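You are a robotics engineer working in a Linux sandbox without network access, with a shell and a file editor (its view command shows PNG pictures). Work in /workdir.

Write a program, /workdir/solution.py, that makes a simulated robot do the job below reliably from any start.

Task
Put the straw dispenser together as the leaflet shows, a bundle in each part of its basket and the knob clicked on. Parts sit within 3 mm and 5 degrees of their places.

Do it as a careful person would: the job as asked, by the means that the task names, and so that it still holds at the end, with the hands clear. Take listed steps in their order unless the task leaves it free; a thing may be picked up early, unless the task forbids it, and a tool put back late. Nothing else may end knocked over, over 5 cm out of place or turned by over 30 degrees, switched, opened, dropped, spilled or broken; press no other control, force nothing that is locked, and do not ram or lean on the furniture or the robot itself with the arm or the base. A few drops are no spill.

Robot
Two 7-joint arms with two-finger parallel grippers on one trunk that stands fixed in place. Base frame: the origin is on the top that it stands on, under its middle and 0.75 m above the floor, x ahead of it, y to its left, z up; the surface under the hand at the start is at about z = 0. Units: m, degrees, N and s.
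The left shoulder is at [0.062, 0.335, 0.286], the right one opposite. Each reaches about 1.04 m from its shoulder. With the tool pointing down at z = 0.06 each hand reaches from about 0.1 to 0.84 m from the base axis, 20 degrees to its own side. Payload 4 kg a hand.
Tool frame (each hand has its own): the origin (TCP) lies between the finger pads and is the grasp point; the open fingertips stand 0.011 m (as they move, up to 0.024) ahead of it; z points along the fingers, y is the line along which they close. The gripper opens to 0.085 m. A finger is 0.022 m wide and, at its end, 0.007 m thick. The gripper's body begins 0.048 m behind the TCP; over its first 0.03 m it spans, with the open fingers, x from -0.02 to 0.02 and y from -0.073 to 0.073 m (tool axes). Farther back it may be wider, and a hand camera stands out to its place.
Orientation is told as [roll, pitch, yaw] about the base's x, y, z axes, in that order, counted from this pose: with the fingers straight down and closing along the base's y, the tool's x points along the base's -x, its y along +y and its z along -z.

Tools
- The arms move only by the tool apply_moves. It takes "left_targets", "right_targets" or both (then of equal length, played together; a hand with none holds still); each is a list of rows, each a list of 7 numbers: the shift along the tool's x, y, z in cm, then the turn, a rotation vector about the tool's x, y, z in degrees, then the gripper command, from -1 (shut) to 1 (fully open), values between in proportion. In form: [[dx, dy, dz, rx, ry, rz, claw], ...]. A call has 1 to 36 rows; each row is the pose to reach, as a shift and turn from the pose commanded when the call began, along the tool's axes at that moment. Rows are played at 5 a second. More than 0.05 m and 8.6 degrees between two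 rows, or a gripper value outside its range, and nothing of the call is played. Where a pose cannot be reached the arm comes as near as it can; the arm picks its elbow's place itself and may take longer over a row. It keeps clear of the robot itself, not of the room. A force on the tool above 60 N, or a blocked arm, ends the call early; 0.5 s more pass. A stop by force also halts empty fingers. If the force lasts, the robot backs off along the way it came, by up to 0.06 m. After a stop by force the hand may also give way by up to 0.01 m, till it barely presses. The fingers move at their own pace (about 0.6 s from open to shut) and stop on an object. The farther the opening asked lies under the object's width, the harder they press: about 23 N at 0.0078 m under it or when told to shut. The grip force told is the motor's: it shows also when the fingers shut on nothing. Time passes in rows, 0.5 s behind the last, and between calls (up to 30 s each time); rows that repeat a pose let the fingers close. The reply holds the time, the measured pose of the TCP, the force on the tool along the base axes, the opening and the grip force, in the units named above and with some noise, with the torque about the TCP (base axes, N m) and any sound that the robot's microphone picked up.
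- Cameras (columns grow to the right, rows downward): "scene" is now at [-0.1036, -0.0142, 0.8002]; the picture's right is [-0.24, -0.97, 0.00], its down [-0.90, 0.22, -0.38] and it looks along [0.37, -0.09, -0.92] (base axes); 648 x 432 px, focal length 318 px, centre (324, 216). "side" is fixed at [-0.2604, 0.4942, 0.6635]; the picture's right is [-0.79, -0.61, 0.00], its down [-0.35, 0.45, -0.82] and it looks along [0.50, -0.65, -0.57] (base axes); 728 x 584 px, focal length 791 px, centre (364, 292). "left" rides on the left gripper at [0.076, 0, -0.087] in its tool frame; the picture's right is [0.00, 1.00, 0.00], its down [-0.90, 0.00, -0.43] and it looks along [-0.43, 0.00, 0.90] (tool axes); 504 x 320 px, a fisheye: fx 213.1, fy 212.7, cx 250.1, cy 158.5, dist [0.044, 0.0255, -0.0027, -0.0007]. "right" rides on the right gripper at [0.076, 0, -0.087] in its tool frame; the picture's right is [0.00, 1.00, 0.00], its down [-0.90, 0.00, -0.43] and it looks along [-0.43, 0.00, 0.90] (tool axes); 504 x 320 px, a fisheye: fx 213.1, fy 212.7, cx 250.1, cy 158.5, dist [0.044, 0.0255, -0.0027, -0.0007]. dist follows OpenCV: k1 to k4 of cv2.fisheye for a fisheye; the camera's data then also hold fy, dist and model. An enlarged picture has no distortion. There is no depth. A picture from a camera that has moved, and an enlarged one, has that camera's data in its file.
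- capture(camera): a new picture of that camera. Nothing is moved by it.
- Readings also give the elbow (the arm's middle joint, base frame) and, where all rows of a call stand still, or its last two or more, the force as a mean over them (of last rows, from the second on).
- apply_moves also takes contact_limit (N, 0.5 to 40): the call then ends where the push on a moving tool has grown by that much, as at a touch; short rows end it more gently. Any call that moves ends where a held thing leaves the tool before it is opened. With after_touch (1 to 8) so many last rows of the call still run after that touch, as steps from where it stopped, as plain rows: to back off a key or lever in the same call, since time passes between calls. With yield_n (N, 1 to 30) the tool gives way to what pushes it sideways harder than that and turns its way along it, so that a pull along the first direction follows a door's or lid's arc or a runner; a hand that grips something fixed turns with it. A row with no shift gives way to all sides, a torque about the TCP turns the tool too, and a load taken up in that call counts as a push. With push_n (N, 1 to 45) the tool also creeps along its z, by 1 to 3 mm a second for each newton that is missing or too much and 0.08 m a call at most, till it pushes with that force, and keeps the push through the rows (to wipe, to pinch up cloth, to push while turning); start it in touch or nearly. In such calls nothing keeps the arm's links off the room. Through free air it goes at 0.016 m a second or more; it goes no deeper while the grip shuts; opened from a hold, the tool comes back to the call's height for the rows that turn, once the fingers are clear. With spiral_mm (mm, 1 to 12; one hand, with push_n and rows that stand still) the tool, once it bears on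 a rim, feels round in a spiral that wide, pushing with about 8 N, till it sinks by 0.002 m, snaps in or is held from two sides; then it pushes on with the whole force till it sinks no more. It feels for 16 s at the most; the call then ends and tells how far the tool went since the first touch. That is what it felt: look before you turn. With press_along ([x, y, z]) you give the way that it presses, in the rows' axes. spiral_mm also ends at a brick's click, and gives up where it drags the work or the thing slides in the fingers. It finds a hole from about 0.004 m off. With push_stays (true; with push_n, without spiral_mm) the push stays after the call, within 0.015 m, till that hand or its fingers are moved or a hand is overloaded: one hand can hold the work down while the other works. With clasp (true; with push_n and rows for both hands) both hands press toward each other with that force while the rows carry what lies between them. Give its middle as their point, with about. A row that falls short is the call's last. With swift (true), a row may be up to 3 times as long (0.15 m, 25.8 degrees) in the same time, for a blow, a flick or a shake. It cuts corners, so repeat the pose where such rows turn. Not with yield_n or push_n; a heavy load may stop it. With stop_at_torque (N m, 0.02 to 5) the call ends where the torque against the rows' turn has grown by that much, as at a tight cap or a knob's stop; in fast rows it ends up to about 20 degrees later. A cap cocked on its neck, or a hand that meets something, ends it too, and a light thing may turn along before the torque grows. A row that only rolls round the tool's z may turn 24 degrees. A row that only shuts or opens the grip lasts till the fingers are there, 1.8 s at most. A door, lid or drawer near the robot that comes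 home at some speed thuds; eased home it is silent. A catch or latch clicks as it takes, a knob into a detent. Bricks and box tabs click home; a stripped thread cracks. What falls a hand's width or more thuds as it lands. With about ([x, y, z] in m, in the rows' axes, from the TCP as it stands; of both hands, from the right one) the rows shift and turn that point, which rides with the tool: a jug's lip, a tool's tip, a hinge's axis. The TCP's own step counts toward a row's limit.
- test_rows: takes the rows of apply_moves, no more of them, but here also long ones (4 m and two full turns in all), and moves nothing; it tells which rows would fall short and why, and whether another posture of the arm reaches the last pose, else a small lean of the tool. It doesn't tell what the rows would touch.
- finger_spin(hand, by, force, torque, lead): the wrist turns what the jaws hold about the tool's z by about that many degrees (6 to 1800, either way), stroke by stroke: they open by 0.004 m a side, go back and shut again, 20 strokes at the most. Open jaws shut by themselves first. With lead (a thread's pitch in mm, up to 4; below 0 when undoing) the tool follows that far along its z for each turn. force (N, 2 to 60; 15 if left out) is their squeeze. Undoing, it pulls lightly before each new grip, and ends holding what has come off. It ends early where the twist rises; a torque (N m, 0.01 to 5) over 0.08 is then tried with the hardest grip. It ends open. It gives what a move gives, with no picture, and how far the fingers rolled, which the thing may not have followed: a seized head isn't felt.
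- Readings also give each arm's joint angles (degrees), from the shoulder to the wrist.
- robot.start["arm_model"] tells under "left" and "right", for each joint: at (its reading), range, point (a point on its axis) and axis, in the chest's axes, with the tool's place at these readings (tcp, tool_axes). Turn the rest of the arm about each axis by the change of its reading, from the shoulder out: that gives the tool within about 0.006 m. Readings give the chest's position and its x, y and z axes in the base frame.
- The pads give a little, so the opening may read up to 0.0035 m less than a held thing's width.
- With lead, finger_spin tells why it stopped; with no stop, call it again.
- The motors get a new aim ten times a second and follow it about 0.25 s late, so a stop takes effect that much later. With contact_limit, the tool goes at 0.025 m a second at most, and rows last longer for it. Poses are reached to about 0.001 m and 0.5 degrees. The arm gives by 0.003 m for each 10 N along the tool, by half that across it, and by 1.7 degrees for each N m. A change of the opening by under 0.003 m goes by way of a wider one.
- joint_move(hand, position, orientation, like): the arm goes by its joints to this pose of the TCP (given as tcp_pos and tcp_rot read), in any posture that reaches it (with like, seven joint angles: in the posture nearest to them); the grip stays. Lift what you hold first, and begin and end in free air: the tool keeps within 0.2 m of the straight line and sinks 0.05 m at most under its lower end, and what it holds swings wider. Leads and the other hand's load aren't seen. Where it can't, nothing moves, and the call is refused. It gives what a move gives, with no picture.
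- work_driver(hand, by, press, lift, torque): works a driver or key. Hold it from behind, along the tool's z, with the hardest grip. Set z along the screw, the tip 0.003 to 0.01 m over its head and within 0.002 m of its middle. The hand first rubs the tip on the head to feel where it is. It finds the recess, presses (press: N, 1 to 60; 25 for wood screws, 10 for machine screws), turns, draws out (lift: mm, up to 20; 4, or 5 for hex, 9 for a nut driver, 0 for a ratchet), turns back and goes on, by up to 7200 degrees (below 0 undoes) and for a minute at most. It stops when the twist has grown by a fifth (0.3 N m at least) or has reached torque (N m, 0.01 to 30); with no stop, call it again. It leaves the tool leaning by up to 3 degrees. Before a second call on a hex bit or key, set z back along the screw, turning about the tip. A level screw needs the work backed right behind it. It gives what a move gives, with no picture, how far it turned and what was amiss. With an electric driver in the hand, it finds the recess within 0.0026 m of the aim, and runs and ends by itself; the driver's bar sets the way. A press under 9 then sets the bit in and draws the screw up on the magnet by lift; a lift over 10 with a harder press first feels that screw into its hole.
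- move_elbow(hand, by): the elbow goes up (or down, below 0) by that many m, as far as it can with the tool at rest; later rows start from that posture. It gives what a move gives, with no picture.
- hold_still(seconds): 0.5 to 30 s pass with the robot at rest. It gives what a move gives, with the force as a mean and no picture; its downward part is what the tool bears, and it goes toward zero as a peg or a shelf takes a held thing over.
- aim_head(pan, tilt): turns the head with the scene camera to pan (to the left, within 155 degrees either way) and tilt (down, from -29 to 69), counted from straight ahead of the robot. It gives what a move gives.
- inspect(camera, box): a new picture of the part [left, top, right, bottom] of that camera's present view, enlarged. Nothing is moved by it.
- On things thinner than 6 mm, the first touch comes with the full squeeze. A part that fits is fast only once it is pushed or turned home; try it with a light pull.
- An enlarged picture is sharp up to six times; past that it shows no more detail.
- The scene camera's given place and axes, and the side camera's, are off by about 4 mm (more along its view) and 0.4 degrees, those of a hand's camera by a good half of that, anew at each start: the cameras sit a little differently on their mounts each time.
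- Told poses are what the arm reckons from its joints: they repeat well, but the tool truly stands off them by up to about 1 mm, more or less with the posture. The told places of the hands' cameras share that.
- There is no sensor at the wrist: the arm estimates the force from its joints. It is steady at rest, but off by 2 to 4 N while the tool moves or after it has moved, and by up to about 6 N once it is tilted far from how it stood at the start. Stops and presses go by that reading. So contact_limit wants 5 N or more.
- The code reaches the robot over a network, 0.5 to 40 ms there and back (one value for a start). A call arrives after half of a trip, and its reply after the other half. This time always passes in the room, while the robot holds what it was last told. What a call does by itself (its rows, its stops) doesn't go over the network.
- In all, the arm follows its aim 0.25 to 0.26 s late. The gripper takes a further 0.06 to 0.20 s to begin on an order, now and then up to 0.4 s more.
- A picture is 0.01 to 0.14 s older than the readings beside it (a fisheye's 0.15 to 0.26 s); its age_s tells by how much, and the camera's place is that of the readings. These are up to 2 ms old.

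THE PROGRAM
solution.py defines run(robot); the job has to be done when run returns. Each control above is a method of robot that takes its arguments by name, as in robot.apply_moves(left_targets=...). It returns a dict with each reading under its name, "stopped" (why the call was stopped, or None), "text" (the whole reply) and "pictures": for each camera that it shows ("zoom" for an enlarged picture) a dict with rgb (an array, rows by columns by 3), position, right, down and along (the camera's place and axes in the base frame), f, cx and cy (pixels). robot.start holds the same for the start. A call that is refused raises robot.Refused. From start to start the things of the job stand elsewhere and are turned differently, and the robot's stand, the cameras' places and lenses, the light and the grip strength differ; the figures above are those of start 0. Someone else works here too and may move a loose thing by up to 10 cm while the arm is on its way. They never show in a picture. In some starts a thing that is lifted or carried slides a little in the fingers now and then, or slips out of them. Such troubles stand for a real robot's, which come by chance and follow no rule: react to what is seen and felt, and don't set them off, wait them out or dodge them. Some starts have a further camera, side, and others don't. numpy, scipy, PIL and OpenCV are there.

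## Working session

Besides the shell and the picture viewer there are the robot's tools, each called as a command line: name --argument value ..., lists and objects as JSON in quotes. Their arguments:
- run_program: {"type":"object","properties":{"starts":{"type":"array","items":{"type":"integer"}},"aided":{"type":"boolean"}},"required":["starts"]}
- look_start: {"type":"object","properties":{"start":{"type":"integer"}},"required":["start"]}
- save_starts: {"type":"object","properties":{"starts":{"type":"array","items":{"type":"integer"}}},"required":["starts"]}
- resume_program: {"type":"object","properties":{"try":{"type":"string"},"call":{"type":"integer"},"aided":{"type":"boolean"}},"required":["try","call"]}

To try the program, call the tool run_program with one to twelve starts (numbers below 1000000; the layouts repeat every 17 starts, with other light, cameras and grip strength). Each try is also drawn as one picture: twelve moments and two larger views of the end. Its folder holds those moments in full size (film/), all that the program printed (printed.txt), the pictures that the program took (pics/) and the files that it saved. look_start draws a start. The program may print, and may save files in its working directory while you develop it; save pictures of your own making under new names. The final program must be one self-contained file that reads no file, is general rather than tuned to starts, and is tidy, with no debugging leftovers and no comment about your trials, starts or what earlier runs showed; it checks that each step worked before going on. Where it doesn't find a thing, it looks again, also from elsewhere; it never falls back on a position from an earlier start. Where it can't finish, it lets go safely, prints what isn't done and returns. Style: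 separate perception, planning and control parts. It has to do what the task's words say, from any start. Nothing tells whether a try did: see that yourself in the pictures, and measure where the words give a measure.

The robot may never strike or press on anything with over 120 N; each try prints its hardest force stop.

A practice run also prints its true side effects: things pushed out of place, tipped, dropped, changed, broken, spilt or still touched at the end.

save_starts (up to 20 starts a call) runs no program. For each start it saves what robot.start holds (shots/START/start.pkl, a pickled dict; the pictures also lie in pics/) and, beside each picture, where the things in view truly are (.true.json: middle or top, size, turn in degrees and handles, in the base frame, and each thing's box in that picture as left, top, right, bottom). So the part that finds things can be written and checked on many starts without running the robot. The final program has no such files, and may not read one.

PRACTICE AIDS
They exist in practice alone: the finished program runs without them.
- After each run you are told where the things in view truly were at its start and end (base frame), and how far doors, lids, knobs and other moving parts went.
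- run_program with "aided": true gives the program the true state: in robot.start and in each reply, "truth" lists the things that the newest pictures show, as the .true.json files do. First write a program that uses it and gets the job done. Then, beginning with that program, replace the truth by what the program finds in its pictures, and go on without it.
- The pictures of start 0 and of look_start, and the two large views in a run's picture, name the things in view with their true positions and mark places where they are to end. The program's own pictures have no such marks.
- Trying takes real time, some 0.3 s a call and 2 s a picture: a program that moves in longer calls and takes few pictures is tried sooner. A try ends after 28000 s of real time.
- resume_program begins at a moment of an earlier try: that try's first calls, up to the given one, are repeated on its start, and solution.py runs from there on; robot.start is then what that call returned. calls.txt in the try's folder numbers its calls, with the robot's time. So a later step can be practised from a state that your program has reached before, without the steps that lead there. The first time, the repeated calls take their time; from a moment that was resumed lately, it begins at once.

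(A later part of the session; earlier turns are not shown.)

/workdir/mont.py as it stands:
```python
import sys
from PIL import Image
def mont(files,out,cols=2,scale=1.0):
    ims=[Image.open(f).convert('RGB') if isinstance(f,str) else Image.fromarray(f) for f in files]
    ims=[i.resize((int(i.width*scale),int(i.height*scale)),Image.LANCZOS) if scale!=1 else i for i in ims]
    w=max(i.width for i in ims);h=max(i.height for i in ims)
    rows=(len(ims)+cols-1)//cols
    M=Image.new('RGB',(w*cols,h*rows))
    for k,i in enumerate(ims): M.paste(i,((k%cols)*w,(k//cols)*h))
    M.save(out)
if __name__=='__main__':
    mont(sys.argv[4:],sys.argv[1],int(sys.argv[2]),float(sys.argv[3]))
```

```bash
cd /workdir; cat src/00_head.py src/10_view.py; cat dev/load.py
```

```text
"""Puts the straw dispenser together: jar into foot, basket into jar, three bundles, lid, knob.

The file has four parts. PERCEPTION fits models of the parts to the edges in pictures and maps what
else stands about. PLANNING picks hands, grasps and free paths. CONTROL drives the arms and cameras.
THE JOB strings these together, checks each step and repeats it where it did not work.
Lengths are in metres and angles in degrees, unless a name says otherwise.
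"""
from collections import namedtuple

import cv2
import numpy as np
from scipy import ndimage
from scipy.optimize import least_squares
from scipy.spatial.transform import Rotation

MM = 0.001
UP = np.array([0.0, 0.0, 1.0])
HANDS = ('left', 'right')

Place = namedtuple('Place', 'base axis')    # of a part: the middle of its underside, and its own "up"
Pose = namedtuple('Pose', 'point axes')     # of a tool: the TCP, and its x, y and z as columns


def unit(v):
    return v / np.maximum(np.linalg.norm(v, axis=-1, keepdims=True), 1e-12)


def turn(rotation_vector):
    return Rotation.from_rotvec(rotation_vector, degrees=True).as_matrix()


def angle_between(a, b):
    return np.degrees(np.arccos(np.clip(np.dot(a, b), -1.0, 1.0)))


def heading(azimuth, tilt=90.0):
    """The unit vector that leans by tilt from the vertical toward the azimuth."""
    a, t = np.radians([azimuth, tilt])
    return np.array([np.sin(t) * np.cos(a), np.sin(t) * np.sin(a), np.cos(t)])


def axes_around(axis):
    """Right-handed axes, as columns, of which the last is the given one."""
    x = unit(np.cross([0.0, 1.0, 0.0] if abs(axis[1]) < 0.9 else [1.0, 0.0, 0.0], axis))
    return np.column_stack([x, np.cross(axis, x), axis])


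def grid(*ranges):
    return np.stack(np.meshgrid(*ranges, indexing='ij'), axis=-1).reshape(-1, len(ranges))


def apart(a, b):
    """The distance between two points as seen from above."""
    return float(np.hypot(a[0] - b[0], a[1] - b[1]))


# =====================================================================================================
# PERCEPTION
# =====================================================================================================

WORK_AREA = ((-0.08, 0.54), (-0.42, 0.48))      # where the parts are looked for: x and y
CAMERA_ON_TOOL = np.array([0.076, 0.0, -0.087])
CAMERA_AXES_ON_TOOL = np.array([[0.0, 1.0, 0.0], [-0.9036, 0.0, -0.4285], [-0.4285, 0.0, 0.9036]])
ABOVE_FINGERS = 0.11        # a hand camera's picture shows no finger above this slope below its axis


class View:
    """An undistorted picture with its camera. The mount error is a shift and a turn in camera axes."""

    def __init__(self, camera, picture, mount_error=np.zeros(6)):
        self.camera = camera
        self.rgb = np.asarray(picture['rgb'])
        self.focal = float(picture['f'])
        self.centre = np.array([picture['cx'], picture['cy']], float) - 0.5
        self.told_origin = np.asarray(picture['position'], float)
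        self.told_axes = Rotation.from_matrix([picture[k] for k in ('right', 'down', 'along')]).as_matrix()
        self.correct(mount_error)
        self.thin_edges = {}
        self.edge_fields = {}

    def correct(self, mount_error):
        self.origin = self.told_origin + mount_error[:3] @ self.told_axes
        self.axes = turn(mount_error[3:]) @ self.told_axes

    def pixels(self, points):
        local = (points - self.origin) @ self.axes.T
        return self.centre + self.focal * local[..., :2] / np.maximum(local[..., 2:], 1e-3)

    def on_level(self, pixels, height=0.0):
        """Where the rays through these pixels meet a level plane."""
        slopes = (pixels - self.centre) / self.focal
        rays = np.concatenate([slopes, np.ones_like(slopes[..., :1])], axis=-1) @ self.axes
        return self.origin + rays * (height - self.origin[2]) / np.minimum(rays[..., 2:], -1e-3)

    def shows(self, points, above_fingers=False):
        pixels = self.pixels(points)
        rows, columns = self.rgb.shape[:2]
        if above_fingers and self.camera in HANDS:
            rows = min(rows, self.centre[1] + ABOVE_FINGERS * self.focal)
        return np.all((pixels >= 1) & (pixels <= [columns - 2, rows - 2]), axis=-1)

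    def pixel_size(self, point):
        return max(float((point - self.origin) @ self.axes[2]), 0.03) / self.focal

    def sample(self, image, points):
        """The values of an image of this view's size at a two-dimensional array of points."""
        return cv2.remap(image, self.pixels(points).astype(np.float32), None, cv2.INTER_LINEAR)

    def redness(self):
        red, green, blue = cv2.split(cv2.GaussianBlur(self.rgb.astype(np.float32), (0, 0), 0.8))
        return (red - 2 * green + blue) / (red + green + blue + 30)

    def edge_field(self, channel, blur):
        """Blurred thin edges as (cos, sin) of twice their normal's angle: about 1 on a clear edge."""
        level = max(0, int(round(2 * np.log2(max(blur, 1.0)))))
        if (channel, level) not in self.edge_fields:
            if channel not in self.thin_edges:
                self.thin_edges[channel] = self.find_edges(channel)
            sigma = 2 ** (level / 2)
            field = cv2.GaussianBlur(self.thin_edges[channel], (0, 0), sigma) * np.float32(2.5 * sigma)
            self.edge_fields[channel, level] = field / np.maximum(1, np.linalg.norm(field, axis=2, keepdims=True))
        return self.edge_fields[channel, level]

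    def find_edges(self, channel):
        if channel == 'red':
            image = 255 * np.clip(self.redness(), 0.08, 0.3)[..., None]
        else:
            image = self.rgb.astype(np.float32)
        dx = ndimage.gaussian_filter(image, (1.2, 1.2, 0), order=(0, 1, 0))
        dy = ndimage.gaussian_filter(image, (1.2, 1.2, 0), order=(1, 0, 0))
        cos2, sin2 = (dx * dx - dy * dy).mean(axis=2), (2 * dx * dy).mean(axis=2)
        energy = np.hypot(cos2, sin2) + 1e-9
        normal = 0.5 * np.arctan2(sin2, cos2)
        rows, columns = np.indices(energy.shape, dtype=np.float32)
        ahead, behind = (cv2.remap(energy, columns + s * np.cos(normal), rows + s * np.sin(normal), cv2.INTER_LINEAR)
                         for s in (1, -1))
        grain = 9.0 if channel == 'red' else max(4 * np.percentile(energy, 40), 0.2)
        weight = ((energy >= ahead) & (energy > behind)) * energy ** 2 / (energy ** 2 + grain ** 2)
        weight *= np.maximum(np.abs(np.cos(normal)), np.abs(np.sin(normal)))
        return (np.stack([cos2, sin2], axis=2) * (weight / energy)[..., None]).astype(np.float32)


def stitch(pictures):
    """Joins enlargements that were taken from one place into one picture."""
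    focal = float(np.mean([p['f'] for p in pictures]))
    corners = np.array([(np.array([[0, 0], p['rgb'].shape[1::-1]]) - [p['cx'], p['cy']]) / p['f'] for p in pictures])
    low, high = corners[:, 0].min(axis=0) * focal, corners[:, 1].max(axis=0) * focal
    size = tuple(int(v) for v in high - low)
    total, weights = np.zeros(size[::-1] + (3,), np.float32), np.zeros(size[::-1], np.float32)
    for picture, (corner, _) in zip(pictures, corners):
        scale = focal / picture['f']
        warp = np.column_stack([scale * np.eye(2), corner * focal - low + 0.5 * (scale - 1)])
        inner = np.pad(np.ones(np.subtract(picture['rgb'].shape[:2], 4), np.uint8), 2)
        weight = cv2.warpAffine(cv2.distanceTransform(inner, cv2.DIST_L1, 3) ** 2, warp, size)
        total += cv2.warpAffine(picture['rgb'].astype(np.float32), warp, size, flags=cv2.INTER_CUBIC) * weight[..., None]
        weights += weight
    rgb = np.clip(total / np.maximum(weights, 1e-6)[..., None], 0, 255).astype(np.uint8)
    return dict(pictures[0], rgb=rgb, f=focal, cx=-low[0], cy=-low[1])


# ---- The counter top: it calibrates the cameras, and shows where there is room ------------------------

def level_grid(step, height=0.0, margin=0.0):
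    xs, ys = (np.arange(low - margin, high + margin, step) for low, high in WORK_AREA)
    return grid(xs, ys, [height]).reshape(len(xs), len(ys), 3)


def ground_masks(view):
    """The pixels that look like the counter top, and those that look like the wooden board."""
    smooth = cv2.medianBlur(view.rgb, 5).astype(np.float32) + 4
    points = level_grid(0.01)
    colours = view.sample(smooth, points)[view.shows(points, above_fingers=True)]
    plain = colours[np.ptp(colours, axis=1) < 0.3 * colours.max(axis=1)]
    if len(plain) < 20:
        return np.zeros(smooth.shape[:2], bool), np.zeros(smooth.shape[:2], bool)
    dark = plain[plain.sum(axis=1) < 1.45 * np.percentile(plain.sum(axis=1), 25)]
    red, green, blue = cv2.split(np.log(smooth / np.median(dark, axis=0)))
    counter = (green < 0.52) & (green > -1.0) & (np.abs(red - green) < 0.14) & (np.abs(blue - green) < 0.17)
    wood = (red - green > 0.14) & (red - green < 0.6) & (green - blue > 0.18) & (green > -0.4)
    return counter, wood


def counter_texture(view, step):
    """The grain of the counter as seen from straight above, and where this view shows it."""
    points = level_grid(step)
    grey = cv2.GaussianBlur(np.log(view.rgb.astype(np.float32).mean(axis=2) + 10), (0, 0), 0.8)
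    flat = view.sample(grey, points)
    valid = view.shows(points, above_fingers=True) & (view.sample(np.float32(ground_masks(view)[0]), points) > 0.5)
    valid = ndimage.binary_erosion(ndimage.binary_closing(valid, iterations=3), iterations=6)
    return (cv2.GaussianBlur(flat, (0, 0), 1.0) - cv2.GaussianBlur(flat, (0, 0), 5.0)) * valid, valid


def match_texture(first, second, reach, half=20):
    """Cells of the first texture with the places, in cells, where the second has the same grain."""
    both = ndimage.uniform_filter(np.float32(first[1] & second[1]), 2 * half) > 0.9
    edge = half + reach + 1
    for i, j in grid(*(np.arange(edge, n - edge, 30) for n in both.shape)):
        if not both[i, j]:
            continue
        patch = first[0][i - half:i + half + 1, j - half:j + half + 1]
        around = second[0][i - half - reach:i + half + reach + 1, j - half - reach:j + half + reach + 1]
        likeness = cv2.matchTemplate(around, patch, cv2.TM_CCOEFF_NORMED)
        a, b = np.unravel_index(likeness.argmax(), likeness.shape)
        if likeness[a, b] > 0.6 and 0 < min(a, b) and max(a, b) < 2 * reach:
            lines = np.array([likeness[a - 1:a + 2, b], likeness[a, b - 1:b + 2]])
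            fine = 0.5 * (lines[:, 0] - lines[:, 2]) / np.minimum(lines @ [1, -2, 1], -1e-6)
            yield (i, j), np.array([i + a, j + b]) - reach + fine


def calibrate(views):
    """Finds how each camera sits on its mount, such that all views agree on the counter's grain."""
    cameras = sorted({view.camera for view in views})
    spread = np.array([[2.5 * MM] * 3 + [0.25] * 3 if c in HANDS else [5 * MM] * 3 + [0.4] * 3 for c in cameras])
    posture = np.array([0.3 * MM] * 3 + [0.04] * 3)
    corner = np.array([WORK_AREA[0][0], WORK_AREA[1][0]])

    def apply(x):
        mounts = dict(zip(cameras, x[:spread.size].reshape(-1, 6) * spread))
        for view, own in zip(views, x[spread.size:].reshape(-1, 6)):
            view.correct(mounts[view.camera] + own * posture)
        return mounts

    def misfit(x):
        apply(x)
        gaps = np.concatenate([(a.on_level(at_a) - b.on_level(at_b))[:, :2] for a, b, at_a, at_b in pairs]) / MM
        squares = np.sum(gaps ** 2, axis=1, keepdims=True) + 1e-9
        return np.concatenate([(gaps * np.sqrt(np.log1p(squares / 0.3) / squares)).ravel(), x])

    x = np.zeros(spread.size + 6 * len(views))
    for reach in (20, 4):
        textures = [counter_texture(view, MM) for view in views]
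        pairs = []
        for i, j in zip(*np.triu_indices(len(views), 1)):
            cells = np.array(list(match_texture(textures[i], textures[j], reach)))
            if len(cells):
                points = np.pad(corner + cells * MM, [(0, 0), (0, 0), (0, 1)])
                pairs.append((views[i], views[j], views[i].pixels(points[:, 0]), views[j].pixels(points[:, 1])))
        if pairs:
            x = least_squares(misfit, x, max_nfev=25, ftol=1e-4).x
    return apply(x)

import sys,glob,pickle,time,numpy as np
sys.path.insert(0,'/workdir')
from mont import mont
np.set_printoptions(precision=2,suppress=True,linewidth=170)
import types
S=types.ModuleType('S'); sys.modules['S']=S
exec(compile(''.join(open(f).read() for f in sorted(glob.glob('/workdir/src/*.py'))),'S','exec'),S.__dict__)
def survey(o):
    V=[v for v in o['views'] if v['tag']=='survey']
    return [S.View('scene',S.stitch([v for v in V if v['cam']=='scene']))]+[S.View(v['cam'],v) for v in V if v['cam']!='scene']
```

```bash
cd /workdir; cat dev/base.py dev/kin.py dev/k0.py dev/e0.py dev/collect.py
```

```text
import numpy as np, pickle, cv2, time
from scipy.spatial.transform import Rotation as Rot
R0=np.diag([-1.,1,-1])
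def rpy2R(r): return Rot.from_euler('xyz',r,degrees=True).as_matrix()@R0
def down(yaw,pitch=0): return Rot.from_euler('xyz',[0,pitch,yaw],degrees=True).as_matrix()@R0
def R2rpy(R): return Rot.from_matrix(R@R0.T).as_euler('xyz',degrees=True)
class Dev:
    def __init__(s,robot):
        s.r=robot; s.last=robot.start; s.claw={'left':1.,'right':1.}; s.log=[]
    def pose(s,h): return np.array(s.last[h+'_tcp_pos']),rpy2R(s.last[h+'_tcp_rot'])
    def go(s,h,p=None,R=None,claw=None,step=0.04,hold=0,show=False,**kw):
        p0,Ra=s.pose(h)
        p=p0 if p is None else np.array(p,float); R=Ra if R is None else R
        if claw is not None: s.claw[h]=claw
        d=Ra.T@(p-p0); w=Rot.from_matrix(Ra.T@R).as_rotvec(degrees=True)
        n=int(max(1,np.ceil(np.linalg.norm(d)/step),np.ceil(np.linalg.norm(w)/8)))
        rows=[[*(d*100*k/n),*(w*k/n),s.claw[h]] for k in range(1,n+1)]
        rows+= [rows[-1]]*hold
        rows=[[float(v) for v in r] for r in rows]
        s.last=s.r.apply_moves(**{h+'_targets':rows},**kw)
        p1,R1=s.pose(h)
        print('go',h,np.round(p,4),'err mm',np.round((p1-p)*1000,1),'deg',np.round(Rot.from_matrix(R1@R.T).as_rotvec(degrees=True),2),'F',s.last[h+'_contact_force'],'w',s.last[h+'_gripper_width'],s.last['stopped'],[l for l in s.last['text'].split('\n') if not l.startswith(('left_','right_','chest','head','time','left j','right j'))])
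        if show: print(s.last['text'])
        return s.last
    def zoom(s,cam,X,half=0.06,pic=None):
        pic=pic or s.r.capture(camera=cam)['pictures'][cam]
        v=np.array([np.dot(np.array(X)-pic['position'],pic[k]) for k in('right','down','along')])
        if 'dist' in pic:
            th=np.arctan2(np.hypot(v[0],v[1]),v[2]);k=pic['dist']
            td=th*(1+k[0]*th**2+k[1]*th**4+k[2]*th**6+k[3]*th**8)
            u=np.array([pic['cx'],pic['cy']])+v[:2]/np.hypot(v[0],v[1])*td*pic['f']
        else: u=np.array([pic['cx'],pic['cy']])+v[:2]/v[2]*pic['f']
        hh=half/np.linalg.norm(v)*pic['f'];H,W=pic['rgb'].shape[:2]
        box=[u[0]-hh*W/H,u[1]-hh,u[0]+hh*W/H,u[1]+hh]
        box=[int(round(np.clip(b,0,m))) for b,m in zip(box,(W,H,W,H))]
        r=s.r.inspect(camera=cam,box=box)
        z=r['pictures']['zoom']
        pass
        return z
def truth(r,name): return [t for t in r['truth'] if t['name']==name]
class Kinematics:
    def __init__(self, model, chest):
        self.at = np.radians(model['at'])
        self.limit = np.radians(model['range'])
        self.point = np.array(model['point']) + chest
        self.axis = np.array(model['axis'], float)
        self.axis /= np.linalg.norm(self.axis, axis=1)[:, None]
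        self.tcp = np.array(model['tcp']) + chest
        self.tool = Rot.from_matrix(np.array(model['tool_axes']).T).as_matrix()
    def forward(self, q):
        R, t = np.eye(3), np.zeros(3)
        points, axes = [], []
        for p, a, d in zip(self.point, self.axis, q - self.at):
            points.append(R @ p + t); axes.append(R @ a)
            S = cv2.Rodrigues(a * d)[0]
            t = t + R @ (p - S @ p); R = R @ S
        return R @ self.tcp + t, R @ self.tool, np.array(points), np.array(axes)
UP = np.array([0.0, 0.0, 1.0])
FINGERS_DOWN = np.diag([-1.0, 1.0, -1.0])
def unit(v):
    return v / np.maximum(np.linalg.norm(v, axis=-1, keepdims=True), 1e-12)
class Reach:
    def __init__(self, model, chest):
        point = np.array(model['point']) + chest
        self.shoulder = np.array([point[0][0], np.sign(point[0][1])*0.335, point[1][2]])
        self.upper, self.fore, self.hand = 0.4208,0.3143,0.3094
    def arm(self, p, z):
        wrist = p - self.hand * z
        span = wrist - self.shoulder
        d = np.linalg.norm(span); u = span / d
        a = np.clip((self.upper**2 - self.fore**2 + d*d) / (2*d), -self.upper, self.upper)
        elbow = self.shoulder + a*u + np.sqrt(self.upper**2 - a*a) * unit(UP - u[2]*u)
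        return elbow, wrist
    def frame(self, p, z, twist):
        elbow, wrist = self.arm(p, z)
        y = unit(np.cross(z, wrist - elbow)); x = np.cross(y, z)
        return np.c_[x, y, z] @ Rot.from_euler('z', twist, degrees=True).as_matrix()
    def twist(self, p, R):
        M = self.frame(p, R[:,2], 0).T @ R
        return np.degrees(np.arctan2(M[1,0], M[0,0]))
def ik(K,p,R,q,iters=60):
    q=np.array(q,float)
    for _ in range(iters):
        p0,Ra,P,A=K.forward(q)
        e=np.r_[p-p0,Rot.from_matrix(R@Ra.T).as_rotvec()*0.3]
        J=np.r_[np.cross(A,p0-P).T,A.T*0.3]; J[:,[2]]=0
        q+=np.clip(J.T@np.linalg.solve(J@J.T+1e-4*np.eye(6),e),-0.3,0.3)
    return q
def ahead(w): return 0.024-(0.0572-np.sqrt(0.0572**2-(w/2-0.0055)**2))
def cl(w): return float(np.clip(w/0.085*2-1,-1,1))
class Exp(Dev):
    def __init__(s,robot):
        super().__init__(robot); T=s.T=robot.start; s.side=T['pictures']['side']
        s.reach={h:Reach(T['arm_model'][h],np.array(T['chest position'])) for h in('left','right')}
        s.K={h:Kinematics(T['arm_model'][h],np.array(T['chest position'])) for h in('left','right')}
        s.cmd={h:Dev.pose(s,h) for h in('left','right')}
    def home(s,h,p=None):
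        sg=1 if h=='left' else -1; q7=np.sign(s.last[h+'_joint angles'][6])*90
        p=np.array([0.33,sg*0.45,0.4] if p is None else p); R=s.reach[h].frame(p,-UP,q7*sg)
        q=ik(s.K[h],p,R,np.radians([0,10,0,80,0,90,q7]))
        s.last=s.r.joint_move(hand=h,position=p.tolist(),orientation=R2rpy(R).tolist(),like=np.degrees(q).tolist()); s.cmd[h]=(p,R)
    def to(s,h,p=None,R=None,claw=None,step=0.035,hold=0,quiet=False,**kw):
        p0,Ra=s.cmd[h]; Rc=s.reach[h]
        p=p0 if p is None else np.array(p,float); R=Ra if R is None else R
        if claw is not None: s.claw[h]=claw
        t0,t1=Rc.twist(p0,Ra),Rc.twist(p,R)
        same=np.allclose(R,Ra,atol=1e-2)
        n=int(max(1,np.ceil(np.linalg.norm(p-p0)/step)))
        while True:
            poses=[]
            for k in range(1,n+1):
                q=p0+(p-p0)*k/n; z=unit(Ra[:,2]+(R[:,2]-Ra[:,2])*k/n)
                poses.append((q,R if same else Rc.frame(q,z,t0+(t1-t0)*k/n)))
            if max(Rot.from_matrix(a[1].T@b[1]).magnitude() for a,b in zip([(p0,Ra)]+poses,poses))<np.radians(8): break
            n+=1
        poses+=[poses[-1]]*hold
        for i in range(0,len(poses),20 if not same else 36):
            p0,Ra=s.cmd[h]; ch=poses[i:i+(20 if not same else 36)]
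            rows=[[float(v) for v in [*(Ra.T@(q-p0)*100),*Rot.from_matrix(Ra.T@Q).as_rotvec(degrees=True),s.claw[h]]] for q,Q in ch]
            s.last=s.r.apply_moves(**{h+'_targets':rows},**kw); s.cmd[h]=ch[-1]
            if s.last['stopped']: break
        p1,R1=s.pose(h)
        ex=[l for l in s.last['text'].split('\n') if not l.startswith(('left_','right_','chest','head','time','left j','right j'))]
        if not quiet or ex: print(h[0],np.round(p1,4),'e',np.round((p1-p)*1000,1),np.round(Rot.from_matrix(R1@R.T).as_rotvec(degrees=True),1),'F',s.last[h+'_contact_force'],'w',s.last[h+'_gripper_width'],'q37',s.last[h+'_joint angles'][2::4],[e[:110] for e in ex] or '')
        if s.last['stopped'] or 'push_n' in kw or 'yield_n' in kw: s.cmd[h]=(p1,R1 if 'yield_n' in kw else R)
        return s.last
    def shot(s,X,half=0.09): return s.zoom('side',X,half,s.side)
    def tr(s,*names):
        r=s.r.capture(camera='scene')
        print('    ',[(t['name'].split()[-1],t['centre'],t['yaw'],t['tilt']) for t in r['truth'] if any(t['name'].endswith(n) for n in names)])
        return r
    def pick(s,h,a,z,w,R,zs=0.3):
        s.to(h,P(a,zs),R,claw=cl(w),quiet=True)
        s.to(h,P(a,z+0.02),R,quiet=True)
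        s.to(h,P(a,z),R,step=0.01,hold=1)
        s.to(h,claw=-1,hold=3)
        s.to(h,P(a,zs),R,quiet=True)
    def inhand(s,h,z=0.04,half=0.06):
        p,R=s.pose(h); return s.zoom(h,p+R[:,2]*z,half)
P=lambda a,z:np.array([a[0],a[1],z])
import numpy as np, pickle, cv2, time
from scipy.spatial.transform import Rotation as Rot
R0=np.diag([-1.,1,-1])
def rpy2R(r): return Rot.from_euler('xyz',r,degrees=True).as_matrix()@R0
def down(yaw,pitch=0): return Rot.from_euler('xyz',[0,pitch,yaw],degrees=True).as_matrix()@R0
def R2rpy(R): return Rot.from_matrix(R@R0.T).as_euler('xyz',degrees=True)
class Dev:
    def __init__(s,robot):
        s.r=robot; s.last=robot.start; s.claw={'left':1.,'right':1.}; s.log=[]
    def pose(s,h): return np.array(s.last[h+'_tcp_pos']),rpy2R(s.last[h+'_tcp_rot'])
    def go(s,h,p=None,R=None,claw=None,step=0.04,hold=0,show=False,**kw):
        p0,Ra=s.pose(h)
        p=p0 if p is None else np.array(p,float); R=Ra if R is None else R
        if claw is not None: s.claw[h]=claw
        d=Ra.T@(p-p0); w=Rot.from_matrix(Ra.T@R).as_rotvec(degrees=True)
        n=int(max(1,np.ceil(np.linalg.norm(d)/step),np.ceil(np.linalg.norm(w)/8)))
        rows=[[*(d*100*k/n),*(w*k/n),s.claw[h]] for k in range(1,n+1)]
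        rows+= [rows[-1]]*hold
        rows=[[float(v) for v in r] for r in rows]
        s.last=s.r.apply_moves(**{h+'_targets':rows},**kw)
        p1,R1=s.pose(h)
        print('go',h,np.round(p,4),'err mm',np.round((p1-p)*1000,1),'deg',np.round(Rot.from_matrix(R1@R.T).as_rotvec(degrees=True),2),'F',s.last[h+'_contact_force'],'w',s.last[h+'_gripper_width'],s.last['stopped'],[l for l in s.last['text'].split('\n') if not l.startswith(('left_','right_','chest','head','time','left j','right j'))])
        if show: print(s.last['text'])
        return s.last
    def zoom(s,cam,X,half=0.06,pic=None):
        pic=pic or s.r.capture(camera=cam)['pictures'][cam]
        v=np.array([np.dot(np.array(X)-pic['position'],pic[k]) for k in('right','down','along')])
        if 'dist' in pic:
            th=np.arctan2(np.hypot(v[0],v[1]),v[2]);k=pic['dist']
            td=th*(1+k[0]*th**2+k[1]*th**4+k[2]*th**6+k[3]*th**8)
            u=np.array([pic['cx'],pic['cy']])+v[:2]/np.hypot(v[0],v[1])*td*pic['f']
        else: u=np.array([pic['cx'],pic['cy']])+v[:2]/v[2]*pic['f']
        hh=half/np.linalg.norm(v)*pic['f'];H,W=pic['rgb'].shape[:2]
        box=[u[0]-hh*W/H,u[1]-hh,u[0]+hh*W/H,u[1]+hh]
        box=[int(round(np.clip(b,0,m))) for b,m in zip(box,(W,H,W,H))]
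        r=s.r.inspect(camera=cam,box=box)
        z=r['pictures']['zoom']
        pass
        return z
def truth(r,name): return [t for t in r['truth'] if t['name']==name]
class Kinematics:
    def __init__(self, model, chest):
        self.at = np.radians(model['at'])
        self.limit = np.radians(model['range'])
        self.point = np.array(model['point']) + chest
        self.axis = np.array(model['axis'], float)
        self.axis /= np.linalg.norm(self.axis, axis=1)[:, None]
        self.tcp = np.array(model['tcp']) + chest
        self.tool = Rot.from_matrix(np.array(model['tool_axes']).T).as_matrix()
    def forward(self, q):
        R, t = np.eye(3), np.zeros(3)
        points, axes = [], []
        for p, a, d in zip(self.point, self.axis, q - self.at):
            points.append(R @ p + t); axes.append(R @ a)
            S = cv2.Rodrigues(a * d)[0]
            t = t + R @ (p - S @ p); R = R @ S
        return R @ self.tcp + t, R @ self.tool, np.array(points), np.array(axes)
UP = np.array([0.0, 0.0, 1.0])
FINGERS_DOWN = np.diag([-1.0, 1.0, -1.0])
def unit(v):
    return v / np.maximum(np.linalg.norm(v, axis=-1, keepdims=True), 1e-12)
class Reach:
    def __init__(self, model, chest):
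        point = np.array(model['point']) + chest
        self.shoulder = np.array([point[0][0], np.sign(point[0][1])*0.335, point[1][2]])
        self.upper, self.fore, self.hand = 0.4208,0.3143,0.3094
    def arm(self, p, z):
        wrist = p - self.hand * z
        span = wrist - self.shoulder
        d = np.linalg.norm(span); u = span / d
        a = np.clip((self.upper**2 - self.fore**2 + d*d) / (2*d), -self.upper, self.upper)
        elbow = self.shoulder + a*u + np.sqrt(self.upper**2 - a*a) * unit(UP - u[2]*u)
        return elbow, wrist
    def frame(self, p, z, twist):
        elbow, wrist = self.arm(p, z)
        y = unit(np.cross(z, wrist - elbow)); x = np.cross(y, z)
        return np.c_[x, y, z] @ Rot.from_euler('z', twist, degrees=True).as_matrix()
    def twist(self, p, R):
        M = self.frame(p, R[:,2], 0).T @ R
        return np.degrees(np.arctan2(M[1,0], M[0,0]))
def ik(K,p,R,q,iters=60):
    q=np.array(q,float)
    for _ in range(iters):
        p0,Ra,P,A=K.forward(q)
        e=np.r_[p-p0,Rot.from_matrix(R@Ra.T).as_rotvec()*0.3]
        J=np.r_[np.cross(A,p0-P).T,A.T*0.3]; J[:,[2]]=0
        q+=np.clip(J.T@np.linalg.solve(J@J.T+1e-4*np.eye(6),e),-0.3,0.3)
    return q
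def ahead(w): return 0.024-(0.0572-np.sqrt(0.0572**2-(w/2-0.0055)**2))
def cl(w): return float(np.clip(w/0.085*2-1,-1,1))
class Exp(Dev):
    def __init__(s,robot):
        super().__init__(robot); T=s.T=robot.start; s.side=T['pictures']['side']
        s.reach={h:Reach(T['arm_model'][h],np.array(T['chest position'])) for h in('left','right')}
        s.K={h:Kinematics(T['arm_model'][h],np.array(T['chest position'])) for h in('left','right')}
        s.cmd={h:Dev.pose(s,h) for h in('left','right')}
    def home(s,h,p=None):
        sg=1 if h=='left' else -1; q7=np.sign(s.last[h+'_joint angles'][6])*90
        p=np.array([0.33,sg*0.45,0.4] if p is None else p); R=s.reach[h].frame(p,-UP,q7*sg)
        q=ik(s.K[h],p,R,np.radians([0,10,0,80,0,90,q7]))
        s.last=s.r.joint_move(hand=h,position=p.tolist(),orientation=R2rpy(R).tolist(),like=np.degrees(q).tolist()); s.cmd[h]=(p,R)
    def to(s,h,p=None,R=None,claw=None,step=0.035,hold=0,quiet=False,**kw):
        p0,Ra=s.cmd[h]; Rc=s.reach[h]
        p=p0 if p is None else np.array(p,float); R=Ra if R is None else R
        if claw is not None: s.claw[h]=claw
        t0,t1=Rc.twist(p0,Ra),Rc.twist(p,R)
        same=np.allclose(R,Ra,atol=1e-2)
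        n=int(max(1,np.ceil(np.linalg.norm(p-p0)/step)))
        while True:
            poses=[]
            for k in range(1,n+1):
                q=p0+(p-p0)*k/n; z=unit(Ra[:,2]+(R[:,2]-Ra[:,2])*k/n)
                poses.append((q,R if same else Rc.frame(q,z,t0+(t1-t0)*k/n)))
            if max(Rot.from_matrix(a[1].T@b[1]).magnitude() for a,b in zip([(p0,Ra)]+poses,poses))<np.radians(8): break
            n+=1
        poses+=[poses[-1]]*hold
        for i in range(0,len(poses),20 if not same else 36):
            p0,Ra=s.cmd[h]; ch=poses[i:i+(20 if not same else 36)]
            rows=[[float(v) for v in [*(Ra.T@(q-p0)*100),*Rot.from_matrix(Ra.T@Q).as_rotvec(degrees=True),s.claw[h]]] for q,Q in ch]
            s.last=s.r.apply_moves(**{h+'_targets':rows},**kw); s.cmd[h]=ch[-1]
            if s.last['stopped']: break
        p1,R1=s.pose(h)
        ex=[l for l in s.last['text'].split('\n') if not l.startswith(('left_','right_','chest','head','time','left j','right j'))]
        if not quiet or ex: print(h[0],np.round(p1,4),'e',np.round((p1-p)*1000,1),np.round(Rot.from_matrix(R1@R.T).as_rotvec(degrees=True),1),'F',s.last[h+'_contact_force'],'w',s.last[h+'_gripper_width'],'q37',s.last[h+'_joint angles'][2::4],[e[:110] for e in ex] or '')
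        if s.last['stopped'] or 'push_n' in kw or 'yield_n' in kw: s.cmd[h]=(p1,R1 if 'yield_n' in kw else R)
        return s.last
    def shot(s,X,half=0.09): return s.zoom('side',X,half,s.side)
    def tr(s,*names):
        r=s.r.capture(camera='scene')
        print('    ',[(t['name'].split()[-1],t['centre'],t['yaw'],t['tilt']) for t in r['truth'] if any(t['name'].endswith(n) for n in names)])
        return r
    def pick(s,h,a,z,w,R,zs=0.3):
        s.to(h,P(a,zs),R,claw=cl(w),quiet=True)
        s.to(h,P(a,z+0.02),R,quiet=True)
        s.to(h,P(a,z),R,step=0.01,hold=1)
        s.to(h,claw=-1,hold=3)
        s.to(h,P(a,zs),R,quiet=True)
    def inhand(s,h,z=0.04,half=0.06):
        p,R=s.pose(h); return s.zoom(h,p+R[:,2]*z,half)
P=lambda a,z:np.array([a[0],a[1],z])
def fish(pic,v):
    th=np.arctan2(np.hypot(v[...,0],v[...,1]),v[...,2]);k=pic['dist']
    td=th*(1+k[0]*th**2+k[1]*th**4+k[2]*th**6+k[3]*th**8)
    return np.array([pic['cx'],pic['cy']])+v[...,:2]*(td/np.maximum(1e-9,np.hypot(v[...,0],v[...,1])))[...,None]*pic['f']
def run(robot):
    d=Exp(robot); T=robot.start; out={'truth':T['truth'],'views':[],'start':{k:v for k,v in T.items() if k!='pictures'}}
    import builtins; builtins.print=lambda *a,**k:None
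    def keep(tag,cam,r):
        z=r['pictures']['zoom']; out['views'].append(dict(z,tag=tag,cam=cam,tool=d.pose(cam) if cam!='scene' else None,truth=r['truth']))
    for h in ('left','right'):
        p,R=d.pose(h); d.to(h,P(p,max(p[2],0.33)),R)
    d.home('right',[0.25,-0.58,0.4]); d.home('left',[0.27,0.5,0.4])
    robot.aim_head(pan=0,tilt=66); robot.hold_still(seconds=0.5)
    pic=robot.capture(camera='scene')['pictures']['scene']
    for x in (0.36,0.06):
        for y in (0.24,-0.17):
            C=np.array([[x+a,y+b,z] for a in(-0.16,0.16) for b in (-0.21,0.21) for z in (0,0.06)])-pic['position']
            u=pic['cx']+pic['f']*(C@pic['right'])/(C@pic['along']); v=pic['cy']+pic['f']*(C@pic['down'])/(C@pic['along'])
            keep('survey','scene',robot.inspect(camera='scene',box=[int(u.min()),int(v.min()),int(u.max())+1,int(v.max())+1]))
    for h,sg,park in (('left',1,[0.27,0.5,0.4]),('right',-1,[0.25,-0.58,0.4])):
        c=np.array([0.27,0.17 if sg>0 else -0.08,0.33]); Rc=d.reach[h]
        t0=Rc.twist(*d.cmd[h])
        for tw in np.array([100,0,-100])*np.sign(t0):
            d.to(h,c,Rc.frame(c,-UP,tw),hold=2)
            keep('survey',h,robot.inspect(camera=h,box=[110,0,390,215]))
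        c=P(c,0.21)
        for tw in (tw,tw-np.sign(tw)*180):
            d.to(h,c,Rc.frame(c,-UP,tw),hold=2)
            keep('survey',h,robot.inspect(camera=h,box=[130,0,370,195]))
        def close(name,X,half):
            p,R=d.pose(h); o=p+R@[0.076,0,-0.087]; A=np.array([[0,1,0],[-0.9036,0,-0.4285],[-0.4285,0,0.9036]])@R.T
            v=A@(X-o); u=fish(T['pictures'][h],v); k=half/np.linalg.norm(v)*213
            keep(name,h,robot.inspect(camera=h,box=[int(max(0,u[0]-k)),int(max(0,u[1]-k)),int(min(504,u[0]+k)),int(min(320,u[1]+k))]))
        for t in T['truth']:
            n=t['name'].split()[-1]; X=np.array(t['centre'])
            if n not in('foot','jar','basket','lid','knob','bundle') or (X[1]>0.03)!=(h=='left') or (n=='bundle' and abs(X[1]-np.median([b['centre'][1] for b in truth(T,'straw bundle')]))>0.01): continue
            if np.hypot(*X[:2])<0.12 or np.hypot(*(X-Rc.shoulder)[:2])<0.17: continue
            half={'foot':0.07,'jar':0.085,'basket':0.08,'lid':0.045,'knob':0.035,'bundle':0.06}[n]
            z=0.22 if n=='basket' else 0.19
            d.to(h,P(d.cmd[h][0],0.3))
            for tw in (-90,90):
                R=Rc.frame(P(X,z),-UP,tw)
                for off in ((-0.076,0) if tw<0 else (0.0,0.03)):
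                    q=P(X,z+(0.03 if X[0]>0.4 else 0))+R[:,0]*off; d.to(h,q,R,hold=2); d.cmd[h]=d.cmd[h] if np.linalg.norm(d.pose(h)[0]-q)<0.002 else d.pose(h); close(n,X,half)
        d.to(h,P(d.cmd[h][0],0.33))
        d.to(h,park,Rc.frame(np.array(park),-UP,0))
    pickle.dump(out,open('out.pkl','wb'))
```

```bash
cd /workdir; cat > tmp/t.py <<'E'
exec(open('/workdir/dev/load.py').read())
o=pickle.load(open('runs/011_start17/out.pkl','rb'))
for t in o['truth']: print({k:v for k,v in t.items() if k!='box'})
V=[v for v in o['views'] if v['tag']!='survey']
print([(v['tag'],v['cam'],v['rgb'].shape,round(v['f'])) for v in V])
import cv2
ims=[cv2.resize(v['rgb'],(300,300),interpolation=cv2.INTER_AREA) for v in V]
while len(ims)%4: ims.append(ims[0]*0)
G=np.vstack([np.hstack(ims[i:i+4]) for i in range(0,len(ims),4)])
cv2.imwrite('tmp/a.png',G[...,::-1])
E
python3 tmp/t.py
```

```text
{'name': 'dispenser foot', 'centre': [0.325, -0.219, 0.011], 'size': [0.1, 0.1, 0.022], 'yaw': -103.0, 'tilt': 0, 'foot_top_z': [0.0, 0.022]}
{'name': 'clear straw jar', 'centre': [0.389, -0.147, 0.028], 'size': [0.056, 0.056, 0.118], 'yaw': -176.0, 'tilt': 90, 'foot_top_z': [-0.009, 0.065]}
{'name': 'lift basket', 'centre': [0.149, 0.186, 0.076], 'size': [0.049, 0.049, 0.152], 'yaw': 108.0, 'tilt': 0, 'foot_top_z': [0.0, 0.152]}
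{'name': 'straw bundle', 'centre': [0.358, 0.165, 0.059], 'size': [0.017, 0.017, 0.102], 'yaw': -90.0, 'tilt': 0, 'foot_top_z': [0.008, 0.11]}
{'name': 'straw bundle', 'centre': [0.358, 0.113, 0.059], 'size': [0.017, 0.017, 0.102], 'yaw': -90.0, 'tilt': 0, 'foot_top_z': [0.008, 0.11]}
{'name': 'straw bundle', 'centre': [0.358, 0.061, 0.059], 'size': [0.017, 0.017, 0.102], 'yaw': -90.0, 'tilt': 0, 'foot_top_z': [0.008, 0.11]}
{'name': 'domed lid', 'centre': [0.121, -0.032, 0.011], 'size': [0.056, 0.056, 0.022], 'yaw': 64.0, 'tilt': 0, 'foot_top_z': [0.0, 0.022]}
{'name': 'lift knob', 'centre': [0.252, 0.029, 0.02], 'size': [0.024, 0.024, 0.024], 'yaw': -2.0, 'tilt': 0, 'foot_top_z': [0.008, 0.032]}
{'name': 'straw board', 'centre': [0.31, 0.065, 0.02], 'size': [0.27, 0.17, 0.04], 'yaw': -90.0, 'tilt': 0, 'foot_top_z': [0.0, 0.04]}
{'name': 'straw dispenser leaflet', 'centre': [0.52, -0.108, 0.133], 'size': [0.42, 0.193, 0.265], 'yaw': -87.0, 'tilt': 0, 'foot_top_z': [0.0, 0.265]}
{'name': 'napkin box base', 'centre': [0.492, 0.262, 0.007], 'size': [0.119, 0.119, 0.014], 'yaw': -90.0, 'tilt': 0, 'foot_top_z': [0.0, 0.014]}
{'name': 'standing paper napkin', 'centre': [0.349, -0.44, 0.09], 'corners': [[0.355, -0.482, 0.138], [0.342, -0.398, 0.138], [0.342, -0.398, 0.138], [0.355, -0.482, 0.138]], 'top_z': 0.141, 'own_corners': [[0.348, -0.408, 0.04], [0.353, -0.472, 0.04], [0.355, -0.482, 0.138], [0.342, -0.398, 0.138]], 'lies_open': 0.08}
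{'name': 'salt shaker', 'centre': [0.57, -0.4, 0.044], 'size': [0.042, 0.042, 0.088], 'yaw': -90.0, 'tilt': 0, 'foot_top_z': [0.0, 0.088]}
{'name': 'full napkin box', 'centre': [0.35, -0.44, 0.035], 'size': [0.116, 0.116, 0.06], 'yaw': -82.0, 'tilt': 180, 'foot_top_z': [0.005, 0.065]}
{'name': 'napkin box', 'centre': [0.649, 0.237, 0.03], 'size': [0.116, 0.116, 0.06], 'yaw': -97.0, 'tilt': 0, 'foot_top_z': [0.0, 0.06]}
{'name': 'boxed napkin stack', 'centre': [0.35, -0.44, 0.022], 'corners': [[0.408, -0.484, 0.027], [0.394, -0.383, 0.038], [0.292, -0.396, 0.038], [0.306, -0.498, 0.029]], 'top_z': 0.039}
[('basket', 'left', (504, 504, 3), 592), ('basket', 'left', (504, 504, 3), 699), ('basket', 'left', (504, 504, 3), 692), ('basket', 'left', (504, 504, 3), 754), ('bundle', 'left', (504, 504, 3), 723), ('bundle', 'left', (504, 504, 3), 911), ('bundle', 'left', (504, 504, 3), 910), ('bundle', 'left', (504, 504, 3), 986), ('foot', 'right', (504, 504, 3), 760), ('foot', 'right', (504, 504, 3), 926), ('foot', 'right', (504, 504, 3), 932), ('foot', 'right', (504, 504, 3), 980), ('jar', 'right', (504, 504, 3), 597), ('jar', 'right', (504, 504, 3), 700), ('jar', 'right', (504, 504, 3), 693), ('jar', 'right', (504, 504, 3), 753), ('lid', 'right', (504, 504, 3), 1218), ('lid', 'right', (504, 504, 3), 1491), ('lid', 'right', (504, 504, 3), 1471), ('lid', 'right', (504, 504, 3), 1567), ('knob', 'right', (504, 504, 3), 1498), ('knob', 'right', (504, 504, 3), 1864), ('knob', 'right', (504, 504, 3), 1849), ('knob', 'right', (504, 504, 3), 1880)]
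```

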